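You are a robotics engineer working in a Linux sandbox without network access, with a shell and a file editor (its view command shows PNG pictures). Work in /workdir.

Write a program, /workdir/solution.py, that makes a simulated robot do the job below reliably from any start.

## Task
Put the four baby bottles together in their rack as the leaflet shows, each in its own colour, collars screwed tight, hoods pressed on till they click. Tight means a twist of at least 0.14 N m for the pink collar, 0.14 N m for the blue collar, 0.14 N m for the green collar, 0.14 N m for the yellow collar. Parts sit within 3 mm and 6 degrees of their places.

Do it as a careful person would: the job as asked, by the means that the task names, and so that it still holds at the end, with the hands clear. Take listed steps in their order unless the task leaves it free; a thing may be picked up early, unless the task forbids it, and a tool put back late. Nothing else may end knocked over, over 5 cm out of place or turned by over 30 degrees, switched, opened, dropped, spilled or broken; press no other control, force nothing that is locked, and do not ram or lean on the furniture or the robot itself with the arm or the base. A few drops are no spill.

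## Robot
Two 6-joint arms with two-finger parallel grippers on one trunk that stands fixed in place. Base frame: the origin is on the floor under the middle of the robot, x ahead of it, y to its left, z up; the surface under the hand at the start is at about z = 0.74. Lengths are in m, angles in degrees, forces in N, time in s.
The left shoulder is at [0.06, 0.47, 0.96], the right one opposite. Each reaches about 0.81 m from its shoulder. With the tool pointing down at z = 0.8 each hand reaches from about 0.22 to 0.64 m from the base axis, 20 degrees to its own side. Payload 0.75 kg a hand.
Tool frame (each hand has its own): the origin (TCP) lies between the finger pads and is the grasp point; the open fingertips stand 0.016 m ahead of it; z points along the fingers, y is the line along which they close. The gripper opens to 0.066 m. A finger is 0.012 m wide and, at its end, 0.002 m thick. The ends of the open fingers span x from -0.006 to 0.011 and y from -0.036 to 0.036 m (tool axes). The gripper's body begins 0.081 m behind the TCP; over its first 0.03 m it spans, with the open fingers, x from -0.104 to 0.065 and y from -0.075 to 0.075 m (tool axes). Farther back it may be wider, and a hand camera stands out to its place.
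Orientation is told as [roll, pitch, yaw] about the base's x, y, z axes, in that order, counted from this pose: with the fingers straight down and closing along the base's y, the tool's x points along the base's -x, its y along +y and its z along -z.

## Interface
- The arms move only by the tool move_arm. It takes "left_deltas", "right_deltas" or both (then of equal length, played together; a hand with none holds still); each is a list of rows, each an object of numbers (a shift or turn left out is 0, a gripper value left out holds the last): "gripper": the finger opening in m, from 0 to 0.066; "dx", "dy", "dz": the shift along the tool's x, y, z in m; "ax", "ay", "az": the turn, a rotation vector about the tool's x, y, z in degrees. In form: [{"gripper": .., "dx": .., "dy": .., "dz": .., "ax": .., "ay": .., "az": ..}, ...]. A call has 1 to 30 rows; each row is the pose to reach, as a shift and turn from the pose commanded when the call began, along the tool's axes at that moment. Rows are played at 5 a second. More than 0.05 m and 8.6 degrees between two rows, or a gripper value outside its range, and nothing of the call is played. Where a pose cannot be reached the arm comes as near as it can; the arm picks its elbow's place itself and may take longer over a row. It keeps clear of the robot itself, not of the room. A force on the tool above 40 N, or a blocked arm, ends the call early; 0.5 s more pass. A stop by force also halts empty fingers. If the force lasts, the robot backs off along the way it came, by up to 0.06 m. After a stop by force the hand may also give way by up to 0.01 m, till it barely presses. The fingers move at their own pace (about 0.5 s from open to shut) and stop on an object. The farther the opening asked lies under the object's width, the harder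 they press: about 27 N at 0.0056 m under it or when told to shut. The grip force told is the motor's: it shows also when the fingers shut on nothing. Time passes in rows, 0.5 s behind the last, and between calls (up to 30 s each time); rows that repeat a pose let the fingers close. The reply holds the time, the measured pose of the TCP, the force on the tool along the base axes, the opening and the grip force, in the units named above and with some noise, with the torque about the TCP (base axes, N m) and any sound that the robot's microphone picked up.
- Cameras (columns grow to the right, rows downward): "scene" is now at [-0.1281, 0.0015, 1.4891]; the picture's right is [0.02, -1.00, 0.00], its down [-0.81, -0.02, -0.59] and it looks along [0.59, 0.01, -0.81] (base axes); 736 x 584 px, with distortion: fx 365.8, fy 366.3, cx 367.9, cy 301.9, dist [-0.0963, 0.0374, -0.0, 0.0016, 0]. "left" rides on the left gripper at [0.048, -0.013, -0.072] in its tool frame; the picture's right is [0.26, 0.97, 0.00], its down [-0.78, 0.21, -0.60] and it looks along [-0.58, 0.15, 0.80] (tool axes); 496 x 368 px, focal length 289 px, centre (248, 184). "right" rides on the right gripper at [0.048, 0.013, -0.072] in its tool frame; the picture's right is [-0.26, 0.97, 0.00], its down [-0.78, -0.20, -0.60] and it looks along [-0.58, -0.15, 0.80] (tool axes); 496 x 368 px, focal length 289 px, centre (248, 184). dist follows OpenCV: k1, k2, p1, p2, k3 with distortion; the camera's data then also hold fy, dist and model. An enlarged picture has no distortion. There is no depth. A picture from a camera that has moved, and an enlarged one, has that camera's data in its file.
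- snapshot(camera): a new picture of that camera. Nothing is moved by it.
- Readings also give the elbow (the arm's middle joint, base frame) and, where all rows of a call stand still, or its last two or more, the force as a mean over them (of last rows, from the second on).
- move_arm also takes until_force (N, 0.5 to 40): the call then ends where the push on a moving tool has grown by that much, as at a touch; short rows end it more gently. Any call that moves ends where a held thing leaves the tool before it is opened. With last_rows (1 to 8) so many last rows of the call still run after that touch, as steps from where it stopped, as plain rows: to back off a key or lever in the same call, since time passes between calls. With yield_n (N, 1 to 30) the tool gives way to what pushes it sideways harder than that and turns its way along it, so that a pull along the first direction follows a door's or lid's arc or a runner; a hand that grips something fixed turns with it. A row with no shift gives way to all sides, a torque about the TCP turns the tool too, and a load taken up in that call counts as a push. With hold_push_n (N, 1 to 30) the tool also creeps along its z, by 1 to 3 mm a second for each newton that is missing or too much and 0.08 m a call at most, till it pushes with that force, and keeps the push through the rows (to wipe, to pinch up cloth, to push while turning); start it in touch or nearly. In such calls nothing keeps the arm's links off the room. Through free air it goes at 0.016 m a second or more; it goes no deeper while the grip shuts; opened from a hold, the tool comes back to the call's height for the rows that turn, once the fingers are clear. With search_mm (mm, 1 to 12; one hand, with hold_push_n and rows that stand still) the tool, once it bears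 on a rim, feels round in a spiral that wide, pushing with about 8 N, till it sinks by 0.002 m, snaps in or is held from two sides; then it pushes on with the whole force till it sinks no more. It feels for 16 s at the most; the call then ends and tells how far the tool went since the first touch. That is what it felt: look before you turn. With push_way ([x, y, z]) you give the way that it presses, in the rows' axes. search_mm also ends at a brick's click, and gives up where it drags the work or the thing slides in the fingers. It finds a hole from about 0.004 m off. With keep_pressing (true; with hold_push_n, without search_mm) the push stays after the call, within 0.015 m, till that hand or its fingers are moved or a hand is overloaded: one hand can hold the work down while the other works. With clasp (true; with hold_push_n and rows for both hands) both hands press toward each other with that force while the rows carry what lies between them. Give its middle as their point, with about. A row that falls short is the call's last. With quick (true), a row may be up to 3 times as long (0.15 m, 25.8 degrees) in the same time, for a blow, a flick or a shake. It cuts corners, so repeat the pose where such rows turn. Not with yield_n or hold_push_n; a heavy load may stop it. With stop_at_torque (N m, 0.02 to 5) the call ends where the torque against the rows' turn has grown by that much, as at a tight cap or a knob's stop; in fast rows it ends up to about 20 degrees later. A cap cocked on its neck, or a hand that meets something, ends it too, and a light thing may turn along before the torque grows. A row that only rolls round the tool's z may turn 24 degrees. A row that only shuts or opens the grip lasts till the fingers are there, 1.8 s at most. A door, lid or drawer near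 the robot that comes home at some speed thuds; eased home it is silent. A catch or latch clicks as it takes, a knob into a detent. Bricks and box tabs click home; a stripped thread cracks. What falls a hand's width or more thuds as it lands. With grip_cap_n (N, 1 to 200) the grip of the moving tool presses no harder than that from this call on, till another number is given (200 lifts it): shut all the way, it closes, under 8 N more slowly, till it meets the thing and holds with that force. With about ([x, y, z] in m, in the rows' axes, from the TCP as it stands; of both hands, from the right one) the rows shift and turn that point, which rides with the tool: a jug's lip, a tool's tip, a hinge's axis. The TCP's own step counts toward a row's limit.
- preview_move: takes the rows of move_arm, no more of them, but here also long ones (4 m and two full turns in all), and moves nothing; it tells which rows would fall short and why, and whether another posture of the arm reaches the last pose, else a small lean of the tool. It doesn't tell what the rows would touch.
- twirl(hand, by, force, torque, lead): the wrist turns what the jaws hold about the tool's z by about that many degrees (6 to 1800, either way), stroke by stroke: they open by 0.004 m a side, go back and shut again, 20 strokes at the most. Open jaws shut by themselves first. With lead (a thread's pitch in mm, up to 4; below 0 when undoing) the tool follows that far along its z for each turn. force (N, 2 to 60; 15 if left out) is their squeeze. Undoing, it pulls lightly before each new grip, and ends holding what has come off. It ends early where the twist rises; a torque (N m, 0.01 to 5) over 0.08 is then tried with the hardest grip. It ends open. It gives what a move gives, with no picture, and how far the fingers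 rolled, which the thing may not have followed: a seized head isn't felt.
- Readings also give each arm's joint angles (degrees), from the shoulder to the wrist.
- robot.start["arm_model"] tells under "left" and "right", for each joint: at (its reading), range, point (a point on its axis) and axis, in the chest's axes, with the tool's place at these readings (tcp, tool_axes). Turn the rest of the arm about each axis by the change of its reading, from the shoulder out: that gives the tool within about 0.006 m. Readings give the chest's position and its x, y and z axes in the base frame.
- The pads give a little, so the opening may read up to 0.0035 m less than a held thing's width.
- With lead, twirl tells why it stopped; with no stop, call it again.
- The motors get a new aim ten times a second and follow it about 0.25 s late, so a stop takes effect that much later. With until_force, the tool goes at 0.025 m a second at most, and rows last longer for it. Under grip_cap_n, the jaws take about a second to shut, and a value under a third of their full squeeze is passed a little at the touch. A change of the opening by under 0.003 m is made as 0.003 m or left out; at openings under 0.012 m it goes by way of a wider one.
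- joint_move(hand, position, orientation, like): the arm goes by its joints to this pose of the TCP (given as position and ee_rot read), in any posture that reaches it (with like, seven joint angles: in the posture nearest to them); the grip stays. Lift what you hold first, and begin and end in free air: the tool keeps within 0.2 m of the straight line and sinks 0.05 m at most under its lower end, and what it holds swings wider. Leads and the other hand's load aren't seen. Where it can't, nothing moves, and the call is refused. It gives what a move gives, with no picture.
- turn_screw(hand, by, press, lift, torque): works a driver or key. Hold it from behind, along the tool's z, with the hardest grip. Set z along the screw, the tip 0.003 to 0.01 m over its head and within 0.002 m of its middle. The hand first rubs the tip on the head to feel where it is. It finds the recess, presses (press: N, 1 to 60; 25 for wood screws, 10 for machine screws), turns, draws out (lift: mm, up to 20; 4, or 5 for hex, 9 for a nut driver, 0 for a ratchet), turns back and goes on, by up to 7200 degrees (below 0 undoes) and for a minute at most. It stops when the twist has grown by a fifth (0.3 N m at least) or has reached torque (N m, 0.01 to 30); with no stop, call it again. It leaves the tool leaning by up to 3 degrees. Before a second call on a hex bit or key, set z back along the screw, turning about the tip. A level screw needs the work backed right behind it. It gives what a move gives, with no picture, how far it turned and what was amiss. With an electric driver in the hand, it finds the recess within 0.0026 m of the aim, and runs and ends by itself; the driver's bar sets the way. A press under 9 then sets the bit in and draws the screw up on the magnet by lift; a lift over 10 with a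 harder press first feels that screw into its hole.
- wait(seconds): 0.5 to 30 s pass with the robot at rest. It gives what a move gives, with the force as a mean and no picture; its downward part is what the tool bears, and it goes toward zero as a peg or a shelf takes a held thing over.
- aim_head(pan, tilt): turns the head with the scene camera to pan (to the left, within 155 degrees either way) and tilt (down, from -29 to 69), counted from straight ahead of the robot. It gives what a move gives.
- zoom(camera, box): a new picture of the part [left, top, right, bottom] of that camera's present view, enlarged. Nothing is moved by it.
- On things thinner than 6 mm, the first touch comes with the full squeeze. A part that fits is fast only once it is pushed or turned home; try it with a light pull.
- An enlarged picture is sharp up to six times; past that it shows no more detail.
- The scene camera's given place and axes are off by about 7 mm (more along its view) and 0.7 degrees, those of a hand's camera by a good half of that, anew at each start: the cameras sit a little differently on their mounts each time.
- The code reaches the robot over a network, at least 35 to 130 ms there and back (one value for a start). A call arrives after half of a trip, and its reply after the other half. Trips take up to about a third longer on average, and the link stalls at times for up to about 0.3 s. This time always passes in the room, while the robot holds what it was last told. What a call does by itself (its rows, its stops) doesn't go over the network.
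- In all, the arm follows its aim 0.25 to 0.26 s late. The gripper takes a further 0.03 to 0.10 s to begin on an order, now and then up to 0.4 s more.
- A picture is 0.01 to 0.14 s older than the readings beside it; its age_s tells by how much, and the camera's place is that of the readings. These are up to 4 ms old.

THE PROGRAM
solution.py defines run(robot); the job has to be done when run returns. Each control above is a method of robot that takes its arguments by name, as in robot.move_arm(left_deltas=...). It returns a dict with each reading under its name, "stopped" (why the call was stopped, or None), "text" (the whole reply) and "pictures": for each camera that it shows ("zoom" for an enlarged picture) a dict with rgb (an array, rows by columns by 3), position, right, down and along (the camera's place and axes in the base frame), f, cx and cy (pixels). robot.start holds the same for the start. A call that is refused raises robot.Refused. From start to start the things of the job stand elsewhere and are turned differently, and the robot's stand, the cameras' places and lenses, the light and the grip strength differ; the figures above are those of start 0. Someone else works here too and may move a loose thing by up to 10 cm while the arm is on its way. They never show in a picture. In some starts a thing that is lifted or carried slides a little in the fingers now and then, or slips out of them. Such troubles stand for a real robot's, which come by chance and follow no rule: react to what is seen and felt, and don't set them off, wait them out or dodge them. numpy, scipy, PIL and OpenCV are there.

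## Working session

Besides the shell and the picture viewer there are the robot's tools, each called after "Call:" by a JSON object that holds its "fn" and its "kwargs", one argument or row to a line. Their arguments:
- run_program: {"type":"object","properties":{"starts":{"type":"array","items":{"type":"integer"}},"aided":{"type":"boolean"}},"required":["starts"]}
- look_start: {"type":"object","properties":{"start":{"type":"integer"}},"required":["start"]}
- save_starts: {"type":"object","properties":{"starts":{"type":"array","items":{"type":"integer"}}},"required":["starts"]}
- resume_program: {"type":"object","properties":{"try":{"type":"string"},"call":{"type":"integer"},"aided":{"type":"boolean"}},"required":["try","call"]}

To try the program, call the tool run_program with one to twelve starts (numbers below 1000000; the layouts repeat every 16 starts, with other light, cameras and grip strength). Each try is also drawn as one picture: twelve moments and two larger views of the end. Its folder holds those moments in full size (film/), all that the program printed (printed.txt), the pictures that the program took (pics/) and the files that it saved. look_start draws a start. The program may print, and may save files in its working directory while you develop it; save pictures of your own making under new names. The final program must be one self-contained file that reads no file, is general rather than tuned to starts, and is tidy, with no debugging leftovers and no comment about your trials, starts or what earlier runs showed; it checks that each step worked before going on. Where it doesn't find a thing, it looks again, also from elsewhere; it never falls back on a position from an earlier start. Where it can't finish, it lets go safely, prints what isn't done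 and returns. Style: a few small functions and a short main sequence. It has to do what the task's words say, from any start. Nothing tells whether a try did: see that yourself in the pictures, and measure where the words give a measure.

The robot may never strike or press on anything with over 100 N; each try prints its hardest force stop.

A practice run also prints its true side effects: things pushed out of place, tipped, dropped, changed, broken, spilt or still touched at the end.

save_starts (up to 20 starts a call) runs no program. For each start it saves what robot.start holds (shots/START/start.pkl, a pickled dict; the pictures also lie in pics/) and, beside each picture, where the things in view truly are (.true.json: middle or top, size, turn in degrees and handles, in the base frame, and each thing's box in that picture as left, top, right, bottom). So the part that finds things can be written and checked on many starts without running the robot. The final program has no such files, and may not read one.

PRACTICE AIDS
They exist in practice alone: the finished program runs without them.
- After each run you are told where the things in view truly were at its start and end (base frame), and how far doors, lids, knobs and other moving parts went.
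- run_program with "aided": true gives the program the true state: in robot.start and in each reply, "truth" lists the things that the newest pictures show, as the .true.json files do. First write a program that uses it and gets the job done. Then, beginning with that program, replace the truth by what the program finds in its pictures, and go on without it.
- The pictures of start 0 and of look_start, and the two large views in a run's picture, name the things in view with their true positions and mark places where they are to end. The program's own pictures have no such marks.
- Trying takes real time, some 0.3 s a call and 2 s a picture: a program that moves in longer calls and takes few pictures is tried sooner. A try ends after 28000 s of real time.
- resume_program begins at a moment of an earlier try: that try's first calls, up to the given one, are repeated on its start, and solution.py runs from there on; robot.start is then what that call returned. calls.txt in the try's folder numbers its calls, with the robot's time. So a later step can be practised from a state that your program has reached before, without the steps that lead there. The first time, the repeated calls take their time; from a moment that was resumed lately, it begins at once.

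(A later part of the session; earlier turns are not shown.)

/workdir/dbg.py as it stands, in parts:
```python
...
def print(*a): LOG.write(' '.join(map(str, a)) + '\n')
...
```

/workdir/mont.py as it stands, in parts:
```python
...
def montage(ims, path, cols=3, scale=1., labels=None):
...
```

Call:
{"fn": "run_program", "kwargs": {
  "starts": [208,209,210,211,212,213,214,215,216,217,218,219]
}}

```text
start 208: the program ran to its end; ended at 1465 s after 1008 calls; force stops 0; side effects: none; picture: runs/028_start208/film.png
truly, at the start (base frame, m): bottle rack middle [0.469, 0.14, 0.754], turned -74.0 degrees; pink feeding bottle middle [0.567, 0.327, 0.793], turned -119.0 degrees; vent tube middle [0.495, -0.335, 0.768], turned 104.0 degrees; teat middle [0.351, -0.168, 0.765], turned -90.0 degrees; blue feeding bottle middle [0.477, 0.453, 0.793], turned -73.0 degrees; vent tube middle [0.567, -0.084, 0.782], turned -90.0 degrees; teat middle [0.423, -0.085, 0.765], turned -90.0 degrees; green feeding bottle middle [0.565, 0.497, 0.793], turned -69.0 degrees; vent tube middle [0.619, -0.17, 0.768], turned -5.0 degrees; teat middle [0.424, -0.251, 0.765], turned -90.0 degrees; yellow feeding bottle middle [0.566, 0.412, 0.793], turned -44.0 degrees; vent tube middle [0.495, -0.167, 0.782], turned -90.0 degrees; teat middle [0.579, -0.336, 0.761], turned -127.0 degrees; pink collar middle [0.35, -0.267, 0.753], turned -36.0 degrees; pink hood middle [0.354, 0.495, 0.769], turned -179.0 degrees; blue collar middle [0.495, -0.084, 0.753], turned -90.0 degrees
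truly, at the end (base frame, m): bottle rack middle [0.351, 0.068, 0.754], turned -91.0 degrees; pink feeding bottle middle [0.396, 0.113, 0.798], turned -2.0 degrees; blue feeding bottle middle [0.395, 0.023, 0.798], turned -162.0 degrees; green feeding bottle middle [0.306, 0.113, 0.798], turned 173.0 degrees; yellow feeding bottle middle [0.305, 0.023, 0.798], turned -124.0 degrees; pink collar middle [0.396, 0.113, 0.845], turned -38.0 degrees; pink hood middle [0.396, 0.113, 0.874], turned 136.0 degrees; blue collar middle [0.395, 0.023, 0.845], turned 68.0 degrees; blue hood middle [0.395, 0.023, 0.874], turned -165.0 degrees; green collar middle [0.306, 0.113, 0.845], turned 50.0 degrees; green hood middle [0.306, 0.113, 0.874], turned -120.0 degrees; yellow collar middle [0.305, 0.023, 0.845], turned 71.0 degrees; yellow hood middle [0.305, 0.023, 0.874], turned -157.0 degrees; bottle tray middle [0.471, 0.41, 0.745], turned -89.0 degrees
Trouble: the yellow bottle is not where it was.
Trouble: the hood does not sit on the blue stack.
Trouble: the hood does not sit on the blue stack.
pink: done
blue: done
green: done
yellow: done

start 209: the program ran to its end; ended at 1510 s after 1022 calls; force stops 2, the hardest at 41 N; side effects: none; picture: runs/028_start209/film.png
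truly, at the start (base frame, m): bottle rack middle [0.549, -0.005, 0.754], turned -88.0 degrees; pink feeding bottle middle [0.613, 0.166, 0.793], turned -121.0 degrees; vent tube middle [0.544, -0.376, 0.772], turned 6.0 degrees; teat middle [0.407, -0.323, 0.765], turned -90.0 degrees; blue feeding bottle middle [0.646, 0.417, 0.789], turned -76.0 degrees; vent tube middle [0.692, -0.234, 0.752], turned -142.0 degrees; teat middle [0.479, -0.24, 0.765], turned -90.0 degrees; green feeding bottle middle [0.577, 0.411, 0.789], turned 6.0 degrees; vent tube middle [0.623, -0.323, 0.782], turned -90.0 degrees; teat middle [0.492, -0.473, 0.761], turned 49.0 degrees; yellow feeding bottle middle [0.621, 0.259, 0.793], turned 14.0 degrees; vent tube middle [0.684, -0.299, 0.768], turned -103.0 degrees; teat middle [0.633, -0.478, 0.761], turned 3.0 degrees; pink collar middle [0.407, -0.406, 0.753], turned -90.0 degrees; pink hood middle [0.474, 0.415, 0.765], turned -12.0 degrees; blue collar middle [0.551, -0.24, 0.753], turned -90.0 degrees
truly, at the end (base frame, m): bottle rack middle [0.403, 0.003, 0.754], turned -89.0 degrees; pink feeding bottle middle [0.448, 0.049, 0.798], turned -173.0 degrees; blue feeding bottle middle [0.449, -0.041, 0.798], turned 19.0 degrees; green feeding bottle middle [0.358, 0.048, 0.798], turned -83.0 degrees; yellow feeding bottle middle [0.358, -0.042, 0.798], turned 170.0 degrees; pink collar middle [0.448, 0.049, 0.845], turned 159.0 degrees; pink hood middle [0.448, 0.049, 0.874], turned -58.0 degrees; blue collar middle [0.449, -0.041, 0.845], turned -116.0 degrees; blue hood middle [0.449, -0.041, 0.874], turned -106.0 degrees; green collar middle [0.358, 0.048, 0.845], turned 91.0 degrees; green hood middle [0.358, 0.048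, 0.874], turned -91.0 degrees; yellow collar middle [0.358, -0.042, 0.845], turned -9.0 degrees; yellow hood middle [0.358, -0.042, 0.874], turned -122.0 degrees; teat tray middle [0.515, -0.322, 0.765], turned -90.0 degrees
pink: done
blue: done
green: done
yellow: done

start 210: the program ran to its end; ended at 1381 s after 983 calls; force stops 0; side effects: none; picture: runs/028_start210/film.png
truly, at the start (base frame, m): bottle rack middle [0.441, -0.019, 0.754], turned -97.0 degrees; pink feeding bottle middle [0.56, 0.172, 0.793], turned -120.0 degrees; vent tube middle [0.482, -0.497, 0.768], turned 47.0 degrees; teat middle [0.348, -0.319, 0.765], turned 71.0 degrees; blue feeding bottle middle [0.449, 0.353, 0.793], turned -69.0 degrees; vent tube middle [0.577, -0.235, 0.782], turned -90.0 degrees; teat middle [0.433, -0.235, 0.765], turned -90.0 degrees; green feeding bottle middle [0.56, 0.342, 0.793], turned -70.0 degrees; vent tube middle [0.624, -0.305, 0.768], turned -113.0 degrees; teat middle [0.43, -0.415, 0.765], turned 0.0 degrees; yellow feeding bottle middle [0.56, 0.257, 0.793], turned -45.0 degrees; vent tube middle [0.505, -0.318, 0.782], turned -90.0 degrees; teat middle [0.504, -0.401, 0.765], turned -90.0 degrees; pink collar middle [0.36, -0.4, 0.753], turned -90.0 degrees; pink hood middle [0.359, 0.332, 0.769], turned 26.0 degrees; blue collar middle [0.505, -0.235, 0.753], turned -90.0 degrees
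truly, at the end (base frame, m): bottle rack middle [0.356, -0.001, 0.754], turned -90.0 degrees; pink feeding bottle middle [0.401, 0.043, 0.798], turned 14.0 degrees; blue feeding bottle middle [0.402, -0.046, 0.798], turned -128.0 degrees; green feeding bottle middle [0.311, 0.043, 0.798], turned -152.0 degrees; yellow feeding bottle middle [0.311, -0.047, 0.798], turned -170.0 degrees; pink collar middle [0.401, 0.043, 0.845], turned -13.0 degrees; pink hood middle [0.401, 0.043, 0.874], turned 26.0 degrees; blue collar middle [0.402, -0.046, 0.845], turned 78.0 degrees; blue hood middle [0.402, -0.046, 0.874], turned -120.0 degrees; green collar middle [0.311, 0.043, 0.845], turned 101.0 degrees; green hood middle [0.311, 0.043, 0.874], turned -89.0 degrees; yellow collar middle [0.311, -0.047, 0.845], turned 60.0 degrees; yellow hood middle [0.311, -0.047, 0.874], turned -119.0 degrees; teat tray middle [0.468, -0.315, 0.765], turned -91.0 degrees; bottle tray middle [0.465, 0.257, 0.745], turned -90.0 degrees
Trouble: the hood does not sit on the blue stack.
pink: done
blue: done
green: done
yellow: done

start 211: the program ran to its end; ended at 1633 s after 1122 calls; force stops 1, the hardest at 40 N; side effects: none; picture: runs/028_start211/film.png
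truly, at the start (base frame, m): bottle rack middle [0.479, 0.006, 0.754], turned -84.0 degrees; pink feeding bottle middle [0.564, 0.169, 0.793], turned -120.0 degrees; vent tube middle [0.506, -0.402, 0.772], turned -162.0 degrees; teat middle [0.357, -0.323, 0.765], turned -90.0 degrees; blue feeding bottle middle [0.479, 0.355, 0.793], turned -123.0 degrees; vent tube middle [0.573, -0.24, 0.782], turned -90.0 degrees; teat middle [0.429, -0.24, 0.765], turned -90.0 degrees; green feeding bottle middle [0.565, 0.339, 0.793], turned -70.0 degrees; vent tube middle [0.626, -0.302, 0.768], turned -76.0 degrees; teat middle [0.363, -0.481, 0.761], turned -107.0 degrees; yellow feeding bottle middle [0.564, 0.254, 0.793], turned -45.0 degrees; vent tube middle [0.501, -0.323, 0.782], turned -90.0 degrees; teat middle [0.485, -0.485, 0.761], turned 135.0 degrees; pink collar middle [0.413, -0.395, 0.753], turned -11.0 degrees; pink hood middle [0.375, 0.34, 0.769], turned -90.0 degrees; blue collar middle [0.501, -0.24, 0.753], turned -90.0 degrees
truly, at the end (base frame, m): bottle rack middle [0.355, -0.001, 0.754], turned -90.0 degrees; pink feeding bottle middle [0.445, -0.31, 0.77], turned 119.0 degrees; teat middle [0.309, 0.043, 0.87], turned -58.0 degrees; blue feeding bottle middle [0.406, -0.056, 0.803], turned -59.0 degrees; teat middle [0.31, -0.046, 0.87], turned -77.0 degrees; green feeding bottle middle [0.309, 0.044, 0.798], turned -130.0 degrees; teat middle [0.513, -0.272, 0.769], turned 118.0 degrees; yellow feeding bottle middle [0.31, -0.046, 0.798], turned -128.0 degrees; teat middle [0.418, -0.075, 0.872], turned 20.0 degrees; pink collar middle [0.491, -0.284, 0.77], turned 120.0 degrees; pink hood middle [0.375, 0.34, 0.769], turned -90.0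 degrees; blue collar middle [0.414, -0.068, 0.848], turned -163.0 degrees; blue hood middle [0.469, 0.17, 0.769], turned -90.0 degrees; green collar middle [0.357, -0.24, 0.753], turned -90.0 degrees; green hood middle [0.374, 0.17, 0.769], turned -90.0 degrees; yellow collar middle [0.31, -0.046, 0.845], turned 72.0 degrees
Trouble: the blue bottle is not where it was.
Trouble: the pink collar cannot be brought to its place.
Trouble: the left hand does not get hold of the pink bottle.
Trouble: the left hand does not get hold of the pink bottle.
Trouble: the left hand does not get hold of the pink bottle.
Trouble: the left hand does not get hold of the pink bottle.
Trouble: the left hand does not get hold of the pink bottle.
Trouble: the left hand does not get hold of the pink bottle.
Trouble: the left hand does not get hold of the pink bottle.
Trouble: the left hand does not get hold of the pink bottle.
Trouble: the left hand does not get hold of the pink bottle.
Trouble: the left hand does not get hold of the pink bottle.
pink: not done: no bottle, no vent, no teat, no collar, no hood
blue: not done: no hood
green: not done: no collar, no hood
yellow: not done: no hood

start 212: the program did not end by itself; ended at 621 s after 464 calls; force stops 0; side effects: bb collar3 is still touched; picture: runs/028_start212/film.png
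truly, at the start (base frame, m): bottle rack middle [0.441, 0.097, 0.754], turned -87.0 degrees; pink feeding bottle middle [0.56, 0.272, 0.793], turned -120.0 degrees; vent tube middle [0.544, -0.352, 0.755], turned 173.0 degrees; teat middle [0.357, -0.223, 0.765], turned -90.0 degrees; blue feeding bottle middle [0.464, 0.396, 0.793], turned -75.0 degrees; vent tube middle [0.573, -0.14, 0.782], turned -90.0 degrees; teat middle [0.429, -0.14, 0.765], turned -90.0 degrees; green feeding bottle middle [0.56, 0.442, 0.793], turned -70.0 degrees; vent tube middle [0.591, -0.254, 0.772], turned 150.0 degrees; teat middle [0.44, -0.382, 0.761], turned 55.0 degrees; yellow feeding bottle middle [0.56, 0.357, 0.793], turned -45.0 degrees; vent tube middle [0.501, -0.223, 0.782], turned -90.0 degrees; teat middle [0.501, -0.306, 0.765], turned -90.0 degrees; pink collar middle [0.348, -0.324, 0.753], turned 171.0 degrees; pink hood middle [0.37, 0.442, 0.769], turned -90.0 degrees; blue collar middle [0.501, -0.14, 0.753], turned -90.0 degrees
truly, at the end (base frame, m): bottle rack middle [0.351, 0.014, 0.754], turned -94.0 degrees; pink feeding bottle middle [0.399, 0.055, 0.798], turned -164.0 degrees; vent tube middle [0.392, -0.036, 0.833], turned -11.0 degrees; teat middle [0.309, 0.062, 0.87], turned -88.0 degrees; blue feeding bottle middle [0.392, -0.035, 0.798], turned -120.0 degrees; vent tube middle [0.309, 0.062, 0.833], turned -28.0 degrees; teat middle [0.303, -0.029, 0.87], turned -58.0 degrees; green feeding bottle middle [0.309, 0.062, 0.798], turned -131.0 degrees; vent tube middle [0.398, 0.056, 0.833], turned 164.0 degrees; teat middle [0.397, 0.056, 0.87], turned 25.0 degrees; yellow feeding bottle middle [0.303, -0.028, 0.798], turned -104.0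 degrees; vent tube middle [0.303, -0.028, 0.833], turned -60.0 degrees; teat middle [0.392, -0.036, 0.87], turned -62.0 degrees; pink collar middle [0.348, -0.324, 0.753], turned 171.0 degrees; pink hood middle [0.37, 0.442, 0.769], turned -90.0 degrees; blue collar middle [0.501, -0.14, 0.753], turned -90.0 degrees
Trouble: the pink ring is no longer there.

start 213: the program ran to its end; ended at 1887 s after 1256 calls; force stops 0; side effects: bb teat0 on the floor; bb vent1 on the floor; bb bottle2 on the floor; bb collar2 on the floor; picture: runs/028_start213/film.png
truly, at the start (base frame, m): bottle rack middle [0.563, 0.028, 0.754], turned -91.0 degrees; pink feeding bottle middle [0.66, 0.222, 0.793], turned -120.0 degrees; vent tube middle [0.668, -0.352, 0.782], turned -93.0 degrees; teat middle [0.448, -0.242, 0.765], turned -50.0 degrees; blue feeding bottle middle [0.549, 0.349, 0.793], turned 170.0 degrees; vent tube middle [0.709, -0.224, 0.757], turned 132.0 degrees; teat middle [0.533, -0.179, 0.765], turned -93.0 degrees; green feeding bottle middle [0.686, 0.394, 0.793], turned 92.0 degrees; vent tube middle [0.71, -0.283, 0.756], turned -91.0 degrees; teat middle [0.524, -0.344, 0.765], turned -93.0 degrees; yellow feeding bottle middle [0.66, 0.307, 0.793], turned -45.0 degrees; vent tube middle [0.62, -0.3, 0.756], turned -91.0 degrees; teat middle [0.653, -0.432, 0.761], turned -48.0 degrees; pink collar middle [0.452, -0.34, 0.753], turned -93.0 degrees; pink hood middle [0.473, 0.406, 0.769], turned -104.0 degrees; blue collar middle [0.605, -0.183, 0.753], turned -93.0 degrees
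truly, at the end (base frame, m): bottle rack middle [0.434, -0.002, 0.755], turned -105.0 degrees; pink feeding bottle middle [0.488, 0.029, 0.8], turned 123.0 degrees; blue feeding bottle middle [0.465, -0.058, 0.798], turned 17.0 degrees; teat middle [0.354, -0.018, 0.87], turned -168.0 degrees; vent tube middle [0.45, -0.419, 0.764], turned 6.0 degrees; teat middle [0.463, -0.06, 0.87], turned 179.0 degrees; yellow feeding bottle middle [0.37, -0.029, 0.801], turned -156.0 degrees; teat middle [0.426, -0.132, 0.775], turned 156.0 degrees; pink collar middle [0.429, -0.132, 0.757], turned 168.0 degrees; pink hood middle [0.473, 0.406, 0.769], turned -104.0 degrees; blue collar middle [0.463, -0.059, 0.845], turned -55.0 degrees; blue hood middle [0.565, 0.222, 0.769], turned -90.0 degrees; green hood middle [0.47, 0.222, 0.769], turned -90.0 degrees; yellow collar middle [0.36, -0.022, 0.847], turned 21.0 degrees; yellow hood middle [0.47, 0.307, 0.769], turned -90.0 degrees
Trouble: the blue bottle is not where it was.
Trouble: the fingers do not find the collar's step.
Trouble: the right hand does not get hold of the pink bottle.
Trouble: the right hand does not get hold of the pink bottle.
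Trouble: the right hand does not get hold of the pink bottle.
Trouble: the right hand does not get hold of the pink bottle.
Trouble: the right hand does not get hold of the pink bottle.
Trouble: the right hand does not get hold of the pink bottle.
Trouble: the right hand does not get hold of the pink bottle.
Trouble: the pink bottle does not go down.
Trouble: the bottle does not sit on the pink stack.
pink: not done: no bottle, no vent, no teat, no collar, no hood
blue: not done: no hood
green: not done: no bottle, no vent, no teat, no collar, no hood
yellow: not done: no bottle, no vent, no teat, no collar, no hood

start 214: the program ran to its end; ended at 1432 s after 1001 calls; force stops 0; side effects: none; picture: runs/028_start214/film.png
truly, at the start (base frame, m): bottle rack middle [0.496, 0.051, 0.754], turned -94.0 degrees; pink feeding bottle middle [0.56, 0.222, 0.793], turned -120.0 degrees; vent tube middle [0.512, -0.339, 0.772], turned -76.0 degrees; teat middle [0.351, -0.269, 0.765], turned -92.0 degrees; blue feeding bottle middle [0.465, 0.392, 0.793], turned -95.0 degrees; vent tube middle [0.626, -0.295, 0.768], turned -101.0 degrees; teat middle [0.425, -0.188, 0.765], turned -92.0 degrees; green feeding bottle middle [0.59, 0.465, 0.789], turned 150.0 degrees; vent tube middle [0.567, -0.275, 0.782], turned -92.0 degrees; teat middle [0.42, -0.354, 0.765], turned -92.0 degrees; yellow feeding bottle middle [0.363, 0.319, 0.793], turned -97.0 degrees; vent tube middle [0.495, -0.273, 0.782], turned -92.0 degrees; teat middle [0.52, -0.452, 0.761], turned -99.0 degrees; pink collar middle [0.348, -0.352, 0.753], turned -92.0 degrees; pink hood middle [0.37, 0.392, 0.769], turned -90.0 degrees; blue collar middle [0.497, -0.19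, 0.753], turned -92.0 degrees
truly, at the end (base frame, m): bottle rack middle [0.353, -0.002, 0.754], turned -90.0 degrees; pink feeding bottle middle [0.398, 0.043, 0.798], turned -54.0 degrees; blue feeding bottle middle [0.399, -0.047, 0.798], turned 61.0 degrees; green feeding bottle middle [0.307, 0.042, 0.798], turned 66.0 degrees; yellow feeding bottle middle [0.308, -0.047, 0.798], turned 169.0 degrees; pink collar middle [0.398, 0.043, 0.845], turned -86.0 degrees; pink hood middle [0.398, 0.043, 0.874], turned -120.0 degrees; blue collar middle [0.399, -0.047, 0.845], turned -89.0 degrees; blue hood middle [0.399, -0.047, 0.874], turned -122.0 degrees; green collar middle [0.307, 0.042, 0.845], turned 97.0 degrees; green hood middle [0.307, 0.042, 0.874], turned -90.0 degrees; yellow collar middle [0.308, -0.047, 0.845], turned 56.0 degrees; yellow hood middle [0.308, -0.047, 0.874], turned 170.0 degrees; bottle tray middle [0.465, 0.307, 0.745], turned -90.0 degrees; teat tray middle [0.46, -0.27, 0.765], turned -92.0 degrees
Trouble: the left arm was stopped on its way.
Trouble: the blue bottle slipped out.
pink: done
blue: done
green: done
yellow: done

start 215: the program ran to its end; ended at 1371 s after 910 calls; force stops 0; side effects: none; picture: runs/028_start215/film.png
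truly, at the start (base frame, m): bottle rack middle [0.457, 0.019, 0.754], turned -92.0 degrees; pink feeding bottle middle [0.56, 0.172, 0.793], turned -120.0 degrees; vent tube middle [0.581, -0.445, 0.772], turned -81.0 degrees; teat middle [0.357, -0.323, 0.765], turned -90.0 degrees; blue feeding bottle middle [0.454, 0.332, 0.793], turned -174.0 degrees; vent tube middle [0.573, -0.24, 0.782], turned -90.0 degrees; teat middle [0.429, -0.24, 0.765], turned -90.0 degrees; green feeding bottle middle [0.56, 0.342, 0.793], turned -70.0 degrees; vent tube middle [0.635, -0.284, 0.768], turned 40.0 degrees; teat middle [0.445, -0.422, 0.765], turned 32.0 degrees; yellow feeding bottle middle [0.643, 0.356, 0.789], turned 23.0 degrees; vent tube middle [0.501, -0.323, 0.782], turned -90.0 degrees; teat middle [0.464, -0.489, 0.761], turned -77.0 degrees; pink collar middle [0.369, -0.415, 0.753], turned 103.0 degrees; pink hood middle [0.37, 0.342, 0.769], turned -90.0 degrees; blue collar middle [0.501, -0.24, 0.753], turned -90.0 degrees
truly, at the end (base frame, m): bottle rack middle [0.357, -0.001, 0.754], turned -89.0 degrees; pink feeding bottle middle [0.401, 0.044, 0.798], turned 146.0 degrees; blue feeding bottle middle [0.403, -0.044, 0.798], turned 79.0 degrees; green feeding bottle middle [0.311, 0.043, 0.798], turned -153.0 degrees; yellow feeding bottle middle [0.312, -0.047, 0.798], turned 115.0 degrees; pink collar middle [0.401, 0.044, 0.845], turned -155.0 degrees; pink hood middle [0.401, 0.044, 0.874], turned -119.0 degrees; blue collar middle [0.403, -0.044, 0.845], turned 38.0 degrees; blue hood middle [0.403, -0.044, 0.874], turned -120.0 degrees; green collar middle [0.311, 0.043, 0.845], turned 102.0 degrees; green hood middle [0.311, 0.043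, 0.874], turned -90.0 degrees; yellow collar middle [0.312, -0.047, 0.845], turned -69.0 degrees; yellow hood middle [0.312, -0.047, 0.874], turned -120.0 degrees; teat tray middle [0.464, -0.322, 0.765], turned -90.0 degrees; bottle tray middle [0.465, 0.257, 0.745], turned -90.0 degrees
Trouble: the vent is not where it was.
pink: done
blue: done
green: done
yellow: done

start 216: the program ran to its end; ended at 1478 s after 1017 calls; force stops 1, the hardest at 40 N; side effects: none; picture: runs/028_start216/film.png
truly, at the start (base frame, m): bottle rack middle [0.497, 0.114, 0.754], turned -98.0 degrees; pink feeding bottle middle [0.56, 0.272, 0.793], turned -120.0 degrees; vent tube middle [0.466, -0.375, 0.768], turned 154.0 degrees; teat middle [0.342, -0.243, 0.765], turned 107.0 degrees; blue feeding bottle middle [0.465, 0.442, 0.793], turned -95.0 degrees; vent tube middle [0.588, -0.16, 0.756], turned -61.0 degrees; teat middle [0.431, -0.137, 0.765], turned -89.0 degrees; green feeding bottle middle [0.56, 0.442, 0.793], turned -70.0 degrees; vent tube middle [0.574, -0.249, 0.756], turned 131.0 degrees; teat middle [0.435, -0.303, 0.765], turned -89.0 degrees; yellow feeding bottle middle [0.56, 0.357, 0.793], turned -45.0 degrees; vent tube middle [0.505, -0.218, 0.782], turned -89.0 degrees; teat middle [0.565, -0.388, 0.761], turned 10.0 degrees; pink collar middle [0.371, -0.387, 0.749], turned 122.0 degrees; pink hood middle [0.37, 0.442, 0.769], turned -90.0 degrees; blue collar middle [0.503, -0.135, 0.753], turned -89.0 degrees
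truly, at the end (base frame, m): bottle rack middle [0.357, 0.015, 0.754], turned -89.0 degrees; pink feeding bottle middle [0.402, 0.061, 0.798], turned 170.0 degrees; blue feeding bottle middle [0.403, -0.029, 0.798], turned -180.0 degrees; green feeding bottle middle [0.311, 0.058, 0.798], turned 172.0 degrees; yellow feeding bottle middle [0.313, -0.031, 0.798], turned -164.0 degrees; pink collar middle [0.402, 0.061, 0.845], turned -83.0 degrees; pink hood middle [0.402, 0.061, 0.874], turned -136.0 degrees; blue collar middle [0.403, -0.029, 0.845], turned 74.0 degrees; blue hood middle [0.403, -0.029, 0.874], turned -120.0 degrees; green collar middle [0.311, 0.058, 0.845], turned 63.0 degrees; green hood middle [0.311, 0.058, 0.874], turned -119.0 degrees; yellow collar middle [0.313, -0.031, 0.845], turned 62.0 degrees; yellow hood middle [0.313, -0.031, 0.874], turned 50.0 degrees; bottle tray middle [0.465, 0.357, 0.745], turned -90.0 degrees
Trouble: the fingers do not get hold of the vent.
Trouble: the teat slipped out.
Trouble: the right arm was stopped on its way.
pink: done
blue: done
green: done
yellow: done

start 217: the program ran to its end; ended at 1534 s after 1046 calls; force stops 1, the hardest at 40 N; side effects: none; picture: runs/028_start217/film.png
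truly, at the start (base frame, m): bottle rack middle [0.443, -0.042, 0.754], turned -101.0 degrees; pink feeding bottle middle [0.56, 0.122, 0.793], turned -120.0 degrees; vent tube middle [0.497, -0.432, 0.772], turned 87.0 degrees; teat middle [0.357, -0.373, 0.765], turned -90.0 degrees; blue feeding bottle middle [0.452, 0.308, 0.793], turned 141.0 degrees; vent tube middle [0.573, -0.29, 0.782], turned -90.0 degrees; teat middle [0.429, -0.29, 0.765], turned -90.0 degrees; green feeding bottle middle [0.584, 0.307, 0.793], turned -116.0 degrees; vent tube middle [0.538, -0.385, 0.756], turned 169.0 degrees; teat middle [0.585, -0.524, 0.761], turned -106.0 degrees; yellow feeding bottle middle [0.445, 0.212, 0.793], turned 6.0 degrees; vent tube middle [0.501, -0.373, 0.782], turned -90.0 degrees; teat middle [0.449, -0.535, 0.761], turned -140.0 degrees; pink collar middle [0.357, -0.456, 0.753], turned -90.0 degrees; pink hood middle [0.349, 0.303, 0.769], turned 179.0 degrees; blue collar middle [0.501, -0.29, 0.753], turned -90.0 degrees
truly, at the end (base frame, m): bottle rack middle [0.354, -0.032, 0.754], turned -89.0 degrees; pink feeding bottle middle [0.398, 0.013, 0.798], turned 129.0 degrees; blue feeding bottle middle [0.4, -0.077, 0.798], turned 99.0 degrees; green feeding bottle middle [0.308, 0.012, 0.798], turned 124.0 degrees; yellow feeding bottle middle [0.31, -0.078, 0.798], turned -50.0 degrees; pink collar middle [0.398, 0.013, 0.845], turned 113.0 degrees; pink hood middle [0.398, 0.013, 0.874], turned 148.0 degrees; blue collar middle [0.4, -0.077, 0.845], turned 119.0 degrees; blue hood middle [0.4, -0.077, 0.874], turned -105.0 degrees; green collar middle [0.308, 0.012, 0.845], turned 61.0 degrees; green hood middle [0.308, 0.012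, 0.874], turned -90.0 degrees; yellow collar middle [0.31, -0.078, 0.845], turned 114.0 degrees; yellow hood middle [0.31, -0.078, 0.874], turned 135.0 degrees; teat tray middle [0.469, -0.375, 0.765], turned -90.0 degrees
Trouble: the blue collar is no longer there.
Trouble: the hood does not sit on the yellow stack.
pink: done
blue: done
green: done
yellow: done

start 218: the program ran to its end; ended at 1458 s after 966 calls; force stops 0; side effects: none; picture: runs/028_start218/film.png
truly, at the start (base frame, m): bottle rack middle [0.482, -0.039, 0.754], turned 79.0 degrees; pink feeding bottle middle [0.61, 0.122, 0.793], turned -120.0 degrees; vent tube middle [0.634, -0.52, 0.768], turned -153.0 degrees; teat middle [0.407, -0.373, 0.765], turned -90.0 degrees; blue feeding bottle middle [0.515, 0.292, 0.793], turned -95.0 degrees; vent tube middle [0.623, -0.29, 0.782], turned -90.0 degrees; teat middle [0.479, -0.29, 0.765], turned -90.0 degrees; green feeding bottle middle [0.61, 0.292, 0.793], turned -70.0 degrees; vent tube middle [0.623, -0.373, 0.782], turned -90.0 degrees; teat middle [0.412, -0.576, 0.761], turned -13.0 degrees; yellow feeding bottle middle [0.58, 0.203, 0.793], turned 17.0 degrees; vent tube middle [0.551, -0.373, 0.782], turned -90.0 degrees; teat middle [0.551, -0.456, 0.765], turned -90.0 degrees; pink collar middle [0.407, -0.456, 0.753], turned -90.0 degrees; pink hood middle [0.412, 0.307, 0.769], turned 107.0 degrees; blue collar middle [0.551, -0.29, 0.753], turned -90.0 degrees
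truly, at the end (base frame, m): bottle rack middle [0.401, -0.03, 0.754], turned 89.0 degrees; pink feeding bottle middle [0.355, -0.076, 0.798], turned -5.0 degrees; blue feeding bottle middle [0.357, 0.014, 0.798], turned 42.0 degrees; green feeding bottle middle [0.446, -0.076, 0.798], turned -133.0 degrees; yellow feeding bottle middle [0.447, 0.014, 0.798], turned -47.0 degrees; pink collar middle [0.355, -0.076, 0.845], turned -34.0 degrees; pink hood middle [0.355, -0.076, 0.874], turned 93.0 degrees; blue collar middle [0.357, 0.014, 0.845], turned -90.0 degrees; blue hood middle [0.357, 0.014, 0.874], turned -121.0 degrees; green collar middle [0.446, -0.076, 0.845], turned 87.0 degrees; green hood middle [0.446, -0.076, 0.874], turned -122.0 degrees; yellow collar middle [0.447, 0.014, 0.845], turned 56.0 degrees; yellow hood middle [0.447, 0.014, 0.874], turned -39.0 degrees; teat tray middle [0.516, -0.373, 0.765], turned -90.0 degrees
Trouble: the pink bottle slipped out.
pink: done
blue: done
green: done
yellow: done

start 219: the program ran to its end; ended at 1650 s after 1153 calls; force stops 0; side effects: none; picture: runs/028_start219/film.png
truly, at the start (base frame, m): bottle rack middle [0.583, 0.099, 0.754], turned -72.0 degrees; pink feeding bottle middle [0.66, 0.272, 0.793], turned -120.0 degrees; vent tube middle [0.651, -0.37, 0.768], turned 111.0 degrees; teat middle [0.459, -0.22, 0.765], turned -91.0 degrees; blue feeding bottle middle [0.565, 0.407, 0.793], turned 29.0 degrees; vent tube middle [0.676, -0.14, 0.782], turned -91.0 degrees; teat middle [0.532, -0.138, 0.765], turned -91.0 degrees; green feeding bottle middle [0.66, 0.442, 0.793], turned -70.0 degrees; vent tube middle [0.675, -0.223, 0.782], turned -91.0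 degrees; teat middle [0.539, -0.328, 0.765], turned 121.0 degrees; yellow feeding bottle middle [0.66, 0.357, 0.793], turned -45.0 degrees; vent tube middle [0.613, -0.26, 0.756], turned -7.0 degrees; teat middle [0.546, -0.406, 0.761], turned 114.0 degrees; pink collar middle [0.458, -0.303, 0.753], turned -91.0 degrees; pink hood middle [0.458, 0.458, 0.769], turned 82.0 degrees; blue collar middle [0.604, -0.139, 0.753], turned -91.0 degrees
truly, at the end (base frame, m): bottle rack middle [0.457, 0.012, 0.754], turned -91.0 degrees; pink feeding bottle middle [0.502, 0.056, 0.798], turned 179.0 degrees; blue feeding bottle middle [0.502, -0.034, 0.798], turned -133.0 degrees; green feeding bottle middle [0.412, 0.057, 0.798], turned 21.0 degrees; yellow feeding bottle middle [0.411, -0.033, 0.798], turned 79.0 degrees; pink collar middle [0.502, 0.056, 0.845], turned 152.0 degrees; pink hood middle [0.502, 0.056, 0.874], turned 39.0 degrees; blue collar middle [0.502, -0.034, 0.845], turned -43.0 degrees; blue hood middle [0.502, -0.034, 0.874], turned -134.0 degrees; green collar middle [0.412, 0.057, 0.845], turned -103.0 degrees; green hood middle [0.412, 0.057, 0.874], turned -91.0 degrees; yellow collar middle [0.411, -0.033, 0.845], turned -101.0 degrees; yellow hood middle [0.411, -0.033, 0.874], turned -112.0 degrees; bottle tray middle [0.565, 0.357, 0.745], turned -90.0 degrees
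Trouble: the fingers do not get hold of the rack.
Trouble: the fingers do not get hold of the rack.
pink: done
blue: done
green: done
yellow: done
```

```bash
cd /workdir; cp solution.py solution_028.py; ls runs/028_start212 runs/028_start212/pics | head -20; cat runs/028_start212/printed.txt; tail -n 12 runs/028_start212/calls.txt | cut -c1-250; ls runs/028_start212/pics | tail -n 4; ls -la --time-style=full-iso runs/028_start212/ runs/028_start211
```

```text
runs/028_start212:
calls.txt
film
film.png
pics
printed.txt
solution.py

runs/028_start212/pics:
000_left.json
000_left.png
000_right.json
000_right.png
000_scene.json
000_scene.png
002_scene.json
002_scene.png
006_zoom.json
006_zoom.png
007_zoom.json
Trouble: the pink ring is no longer there.
453 606.1 s move_arm
454 607.6 s move_arm
455 610.2 s move_arm
456 610.2 s snapshot
457 614.3 s move_arm
458 615.1 s move_arm
459 615.9 s move_arm
460 617.9 s move_arm
461 618.7 s move_arm
462 619.5 s move_arm
463 620.4 s move_arm
464 620.5 s snapshot
500_right.json
500_right.png
509_right.json
509_right.png
runs/028_start211:
total 1452
drwxr-xr-x  4 agent agent    4096 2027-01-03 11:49:55.318171303 +0000 .
drwxr-xr-x 90 agent agent    4096 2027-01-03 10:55:01.606032380 +0000 ..
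-rw-r--r--  1 agent agent   23653 1970-01-01 00:00:00.000000000 +0000 calls.txt
drwxr-xr-x  2 agent agent    4096 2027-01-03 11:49:55.210171299 +0000 film
-rw-r--r--  1 agent agent 1326019 1970-01-01 00:00:00.000000000 +0000 film.png
drwxr-xr-x  2 agent agent   20480 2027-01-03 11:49:13.736370631 +0000 pics
-rw-r--r--  1 agent agent     863 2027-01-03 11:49:20.666169842 +0000 printed.txt
-rw-r--r--  1 agent agent   93090 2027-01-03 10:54:36.778689510 +0000 solution.py

runs/028_start212/:
total 1440
drwxr-xr-x  4 agent agent    4096 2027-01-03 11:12:31.326076656 +0000 .
drwxr-xr-x 90 agent agent    4096 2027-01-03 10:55:01.606032380 +0000 ..
-rw-r--r--  1 agent agent    9405 1970-01-01 00:00:00.000000000 +0000 calls.txt
drwxr-xr-x  2 agent agent    4096 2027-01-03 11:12:31.286076654 +0000 film
-rw-r--r--  1 agent agent 1338390 1970-01-01 00:00:00.000000000 +0000 film.png
drwxr-xr-x  2 agent agent   12288 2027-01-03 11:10:13.679259523 +0000 pics
-rw-r--r--  1 agent agent      43 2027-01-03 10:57:33.426038784 +0000 printed.txt
-rw-r--r--  1 agent agent   93090 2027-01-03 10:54:57.583823741 +0000 solution.py
```

View /workdir/runs/028_start211/film.png

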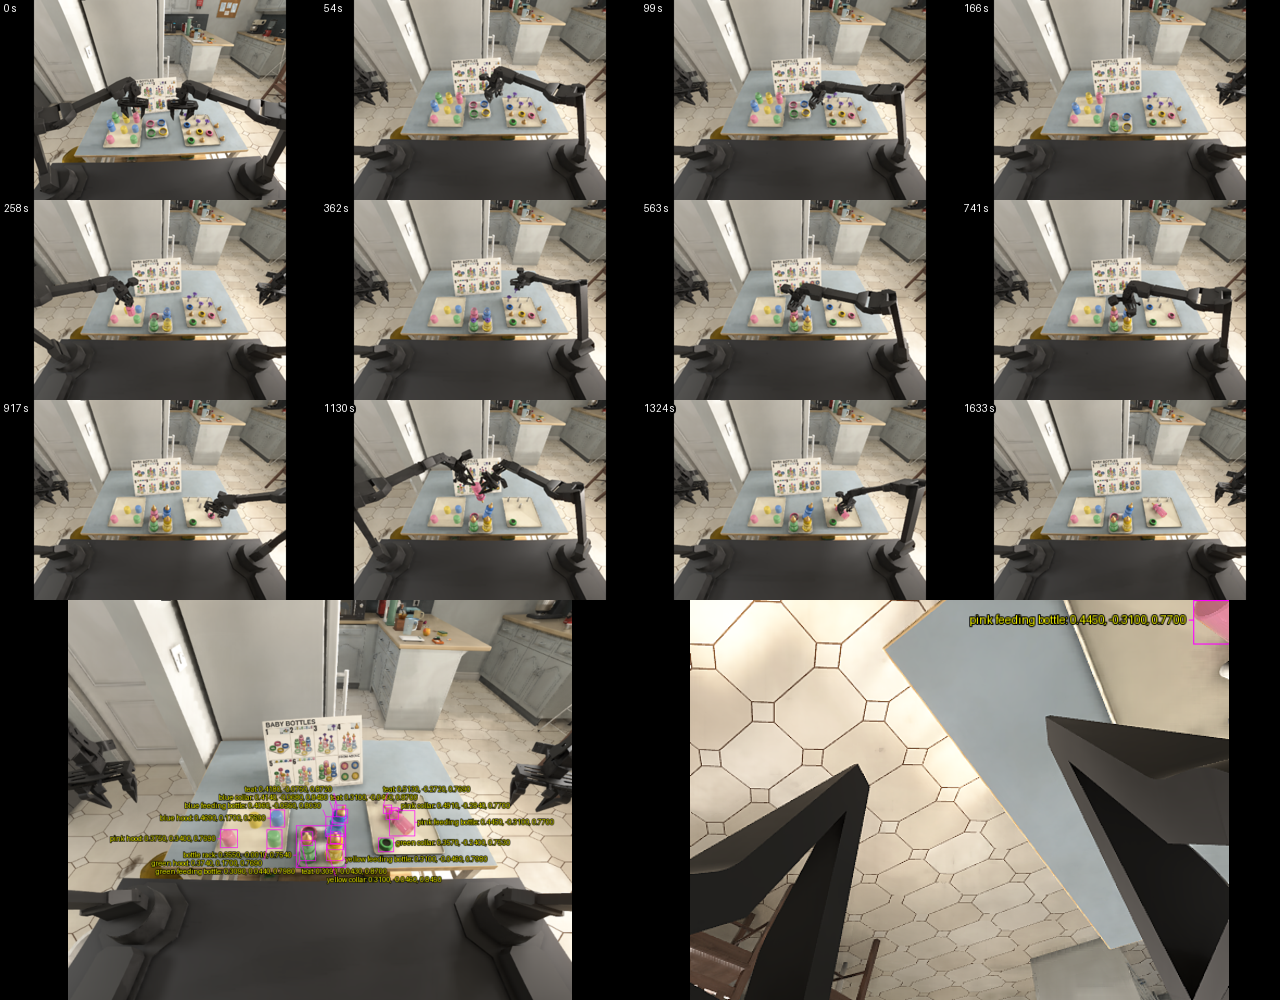

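```bash
cd /workdir && ls -la --time-style=full-iso runs/028_start212/pics | grep png | tail -n 14 | cut -c24-; free -m; nproc; cat /sys/fs/cgroup/memory.max /sys/fs/cgroup/memory.peak /sys/fs/cgroup/memory.events 2>/dev/null; df -h /workdir | tail -n 1; du -sh runs; uptime; for s in 208 209 210 211 212 213 214 215 216 217 218 219; do echo -n "$s "; stat -c %y runs/028_start$s/solution.py runs/028_start$s | cut -c12-19 | tr '\n' ' '; echo; done
```

```text
t 278238 1970-01-01 00:00:00.000000000 +0000 451_right.png
t 253913 1970-01-01 00:00:00.000000000 +0000 454_right.png
t 247589 1970-01-01 00:00:00.000000000 +0000 458_right.png
t 227053 1970-01-01 00:00:00.000000000 +0000 464_right.png
t 257157 1970-01-01 00:00:00.000000000 +0000 468_right.png
t 259298 1970-01-01 00:00:00.000000000 +0000 477_right.png
t 652471 1970-01-01 00:00:00.000000000 +0000 480_zoom.png
t 615043 1970-01-01 00:00:00.000000000 +0000 481_zoom.png
t 600175 1970-01-01 00:00:00.000000000 +0000 482_zoom.png
t 247097 1970-01-01 00:00:00.000000000 +0000 484_right.png
t 233545 1970-01-01 00:00:00.000000000 +0000 488_right.png
t 227088 1970-01-01 00:00:00.000000000 +0000 496_right.png
t 273673 1970-01-01 00:00:00.000000000 +0000 500_right.png
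t 274614 1970-01-01 00:00:00.000000000 +0000 509_right.png
               total        used        free      shared  buff/cache   available
Mem:            3984         350        3607          13         258        3633
Swap:              0           0           0
2
/dev/vda        252G  5.1G   77G   7% /
3.5G	runs
 11:53:38 up  4:50,  0 users,  load average: 0.06, 0.18, 0.69
208 10:54:15 11:39:06 
209 10:55:01 11:40:45 
210 10:54:37 11:37:01 
211 10:54:36 11:49:55 
212 10:54:57 11:12:31 
213 10:54:15 11:52:59 
214 10:54:36 11:39:53 
215 10:55:01 11:37:56 
216 10:54:35 11:41:19 
217 10:54:13 11:40:00 
218 10:55:00 11:39:01 
219 10:54:15 11:46:31 
```

```bash
cd /workdir && cat mont.py | head -30; awk '$2>700 && $2<930' runs/028_start211/calls.txt | grep -v move_arm | tr '\n' ';' | sed 's/ s snapshot//g'; ls runs/028_start211/pics | grep png | awk -F_ '$1>520 && $1<700' | tr '\n' ' '
```

```text
import cv2, numpy as np
def montage(ims, path, cols=3, scale=1., labels=None):
    ims=[cv2.resize(i,None,fx=scale,fy=scale,interpolation=cv2.INTER_AREA if scale<1 else cv2.INTER_CUBIC) for i in ims]
    h=max(i.shape[0] for i in ims); w=max(i.shape[1] for i in ims)
    rows=(len(ims)+cols-1)//cols
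    out=np.zeros((rows*h,cols*w,3),np.uint8)
    for k,i in enumerate(ims):
        i=np.ascontiguousarray(i)
        if labels is not None: cv2.putText(i,str(labels[k]),(3,14),0,.5,(255,0,0),1)
        out[(k//cols)*h:(k//cols)*h+i.shape[0],(k%cols)*w:(k%cols)*w+i.shape[1]]=i
    cv2.imwrite(path,out[:,:,::-1])
533 744.2;537 748.5;541 752.0;545 757.7;549 764.7;551 767.4;554 771.0;559 777.5;561 780.0;634 916.8;638 920.6;645 926.7;522_right.png 581_right.png 585_right.png 589_right.png 593_right.png 597_right.png 599_right.png 602_right.png 607_right.png 609_right.png 686_right.png 690_right.png 697_right.png 
```

```bash
cd /workdir && cat > pp.py <<'E'
import sys,glob,cv2,os
from mont import montage
run=sys.argv[1]; fs=sorted(glob.glob(f'runs/{run}/pics/*.png'),key=lambda f:int(os.path.basename(f).split('_')[0]))
num=lambda f:int(os.path.basename(f).split('_')[0])
if '-' in sys.argv[2]:
    lo,hi=map(int,sys.argv[2].split('-')); fs=[f for f in fs if lo<=num(f)<=hi]
else: fs=[f for f in fs if num(f) in set(map(int,sys.argv[2].split(',')))]
w=int(sys.argv[4]); ims=[cv2.imread(f)[:,:,::-1] for f in fs]; ims=[cv2.resize(i,(w,int(w*.742)),interpolation=cv2.INTER_AREA) for i in ims]
montage(ims,'v/a.png',int(sys.argv[3]),1.,[os.path.basename(f)[:-4] for f in fs]); print(len(fs))
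E
python3 pp.py 028_start211 597-790 6 260; ls runs/028_start211/film
```

```text
31
00_0s.png
01_54s.png
02_99s.png
03_166s.png
04_258s.png
05_362s.png
06_563s.png
07_741s.png
08_917s.png
09_1130s.png
10_1324s.png
11_1633s.png
```

View /workdir/v/a.png

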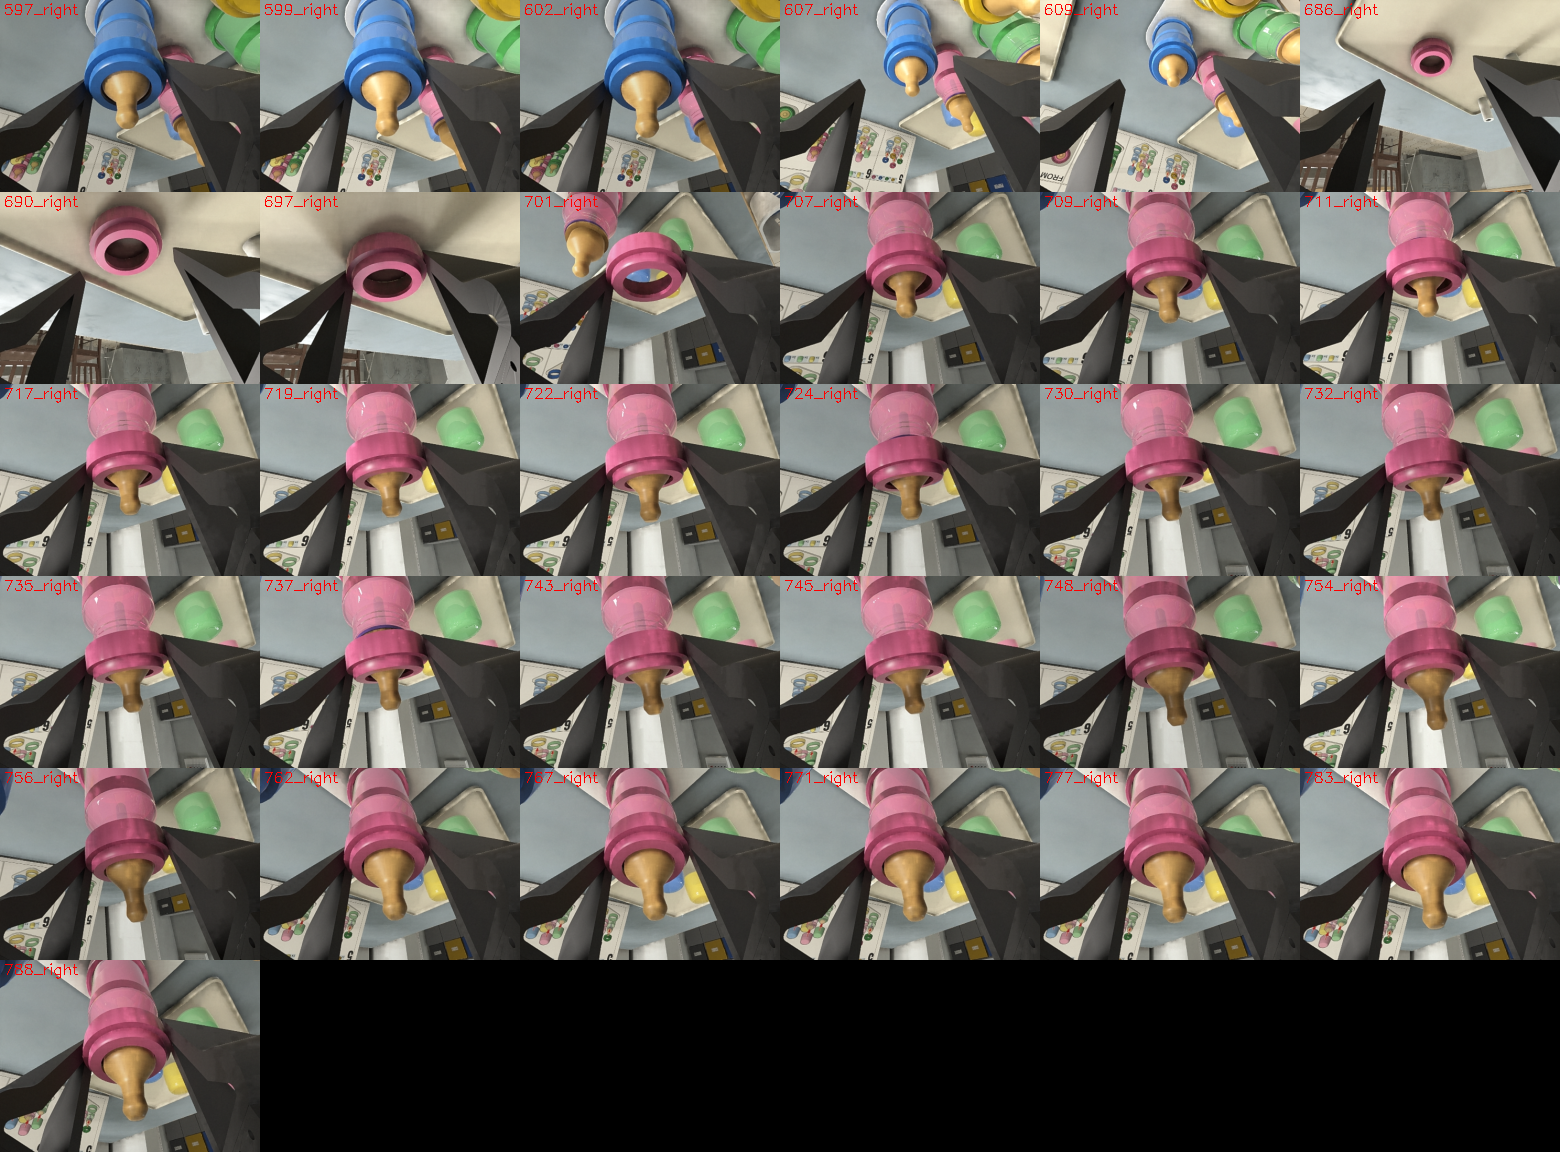

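```bash
cd /workdir && python3 pp.py 028_start211 701,707,709,711,717,722,724,737,748 3 496; cat runs/028_start211/pics/707_right.json | head -c 600
```

```text
9
{"position": [0.3593, -0.0131, 0.9194], "right": [-0.7105, 0.7023, 0.0445], "down": [0.439, 0.393, 0.808], "along": [0.55, 0.5936, -0.5876], "f": 289.3, "cx": 248.0, "cy": 184.0, "age_s": 0.031}
```

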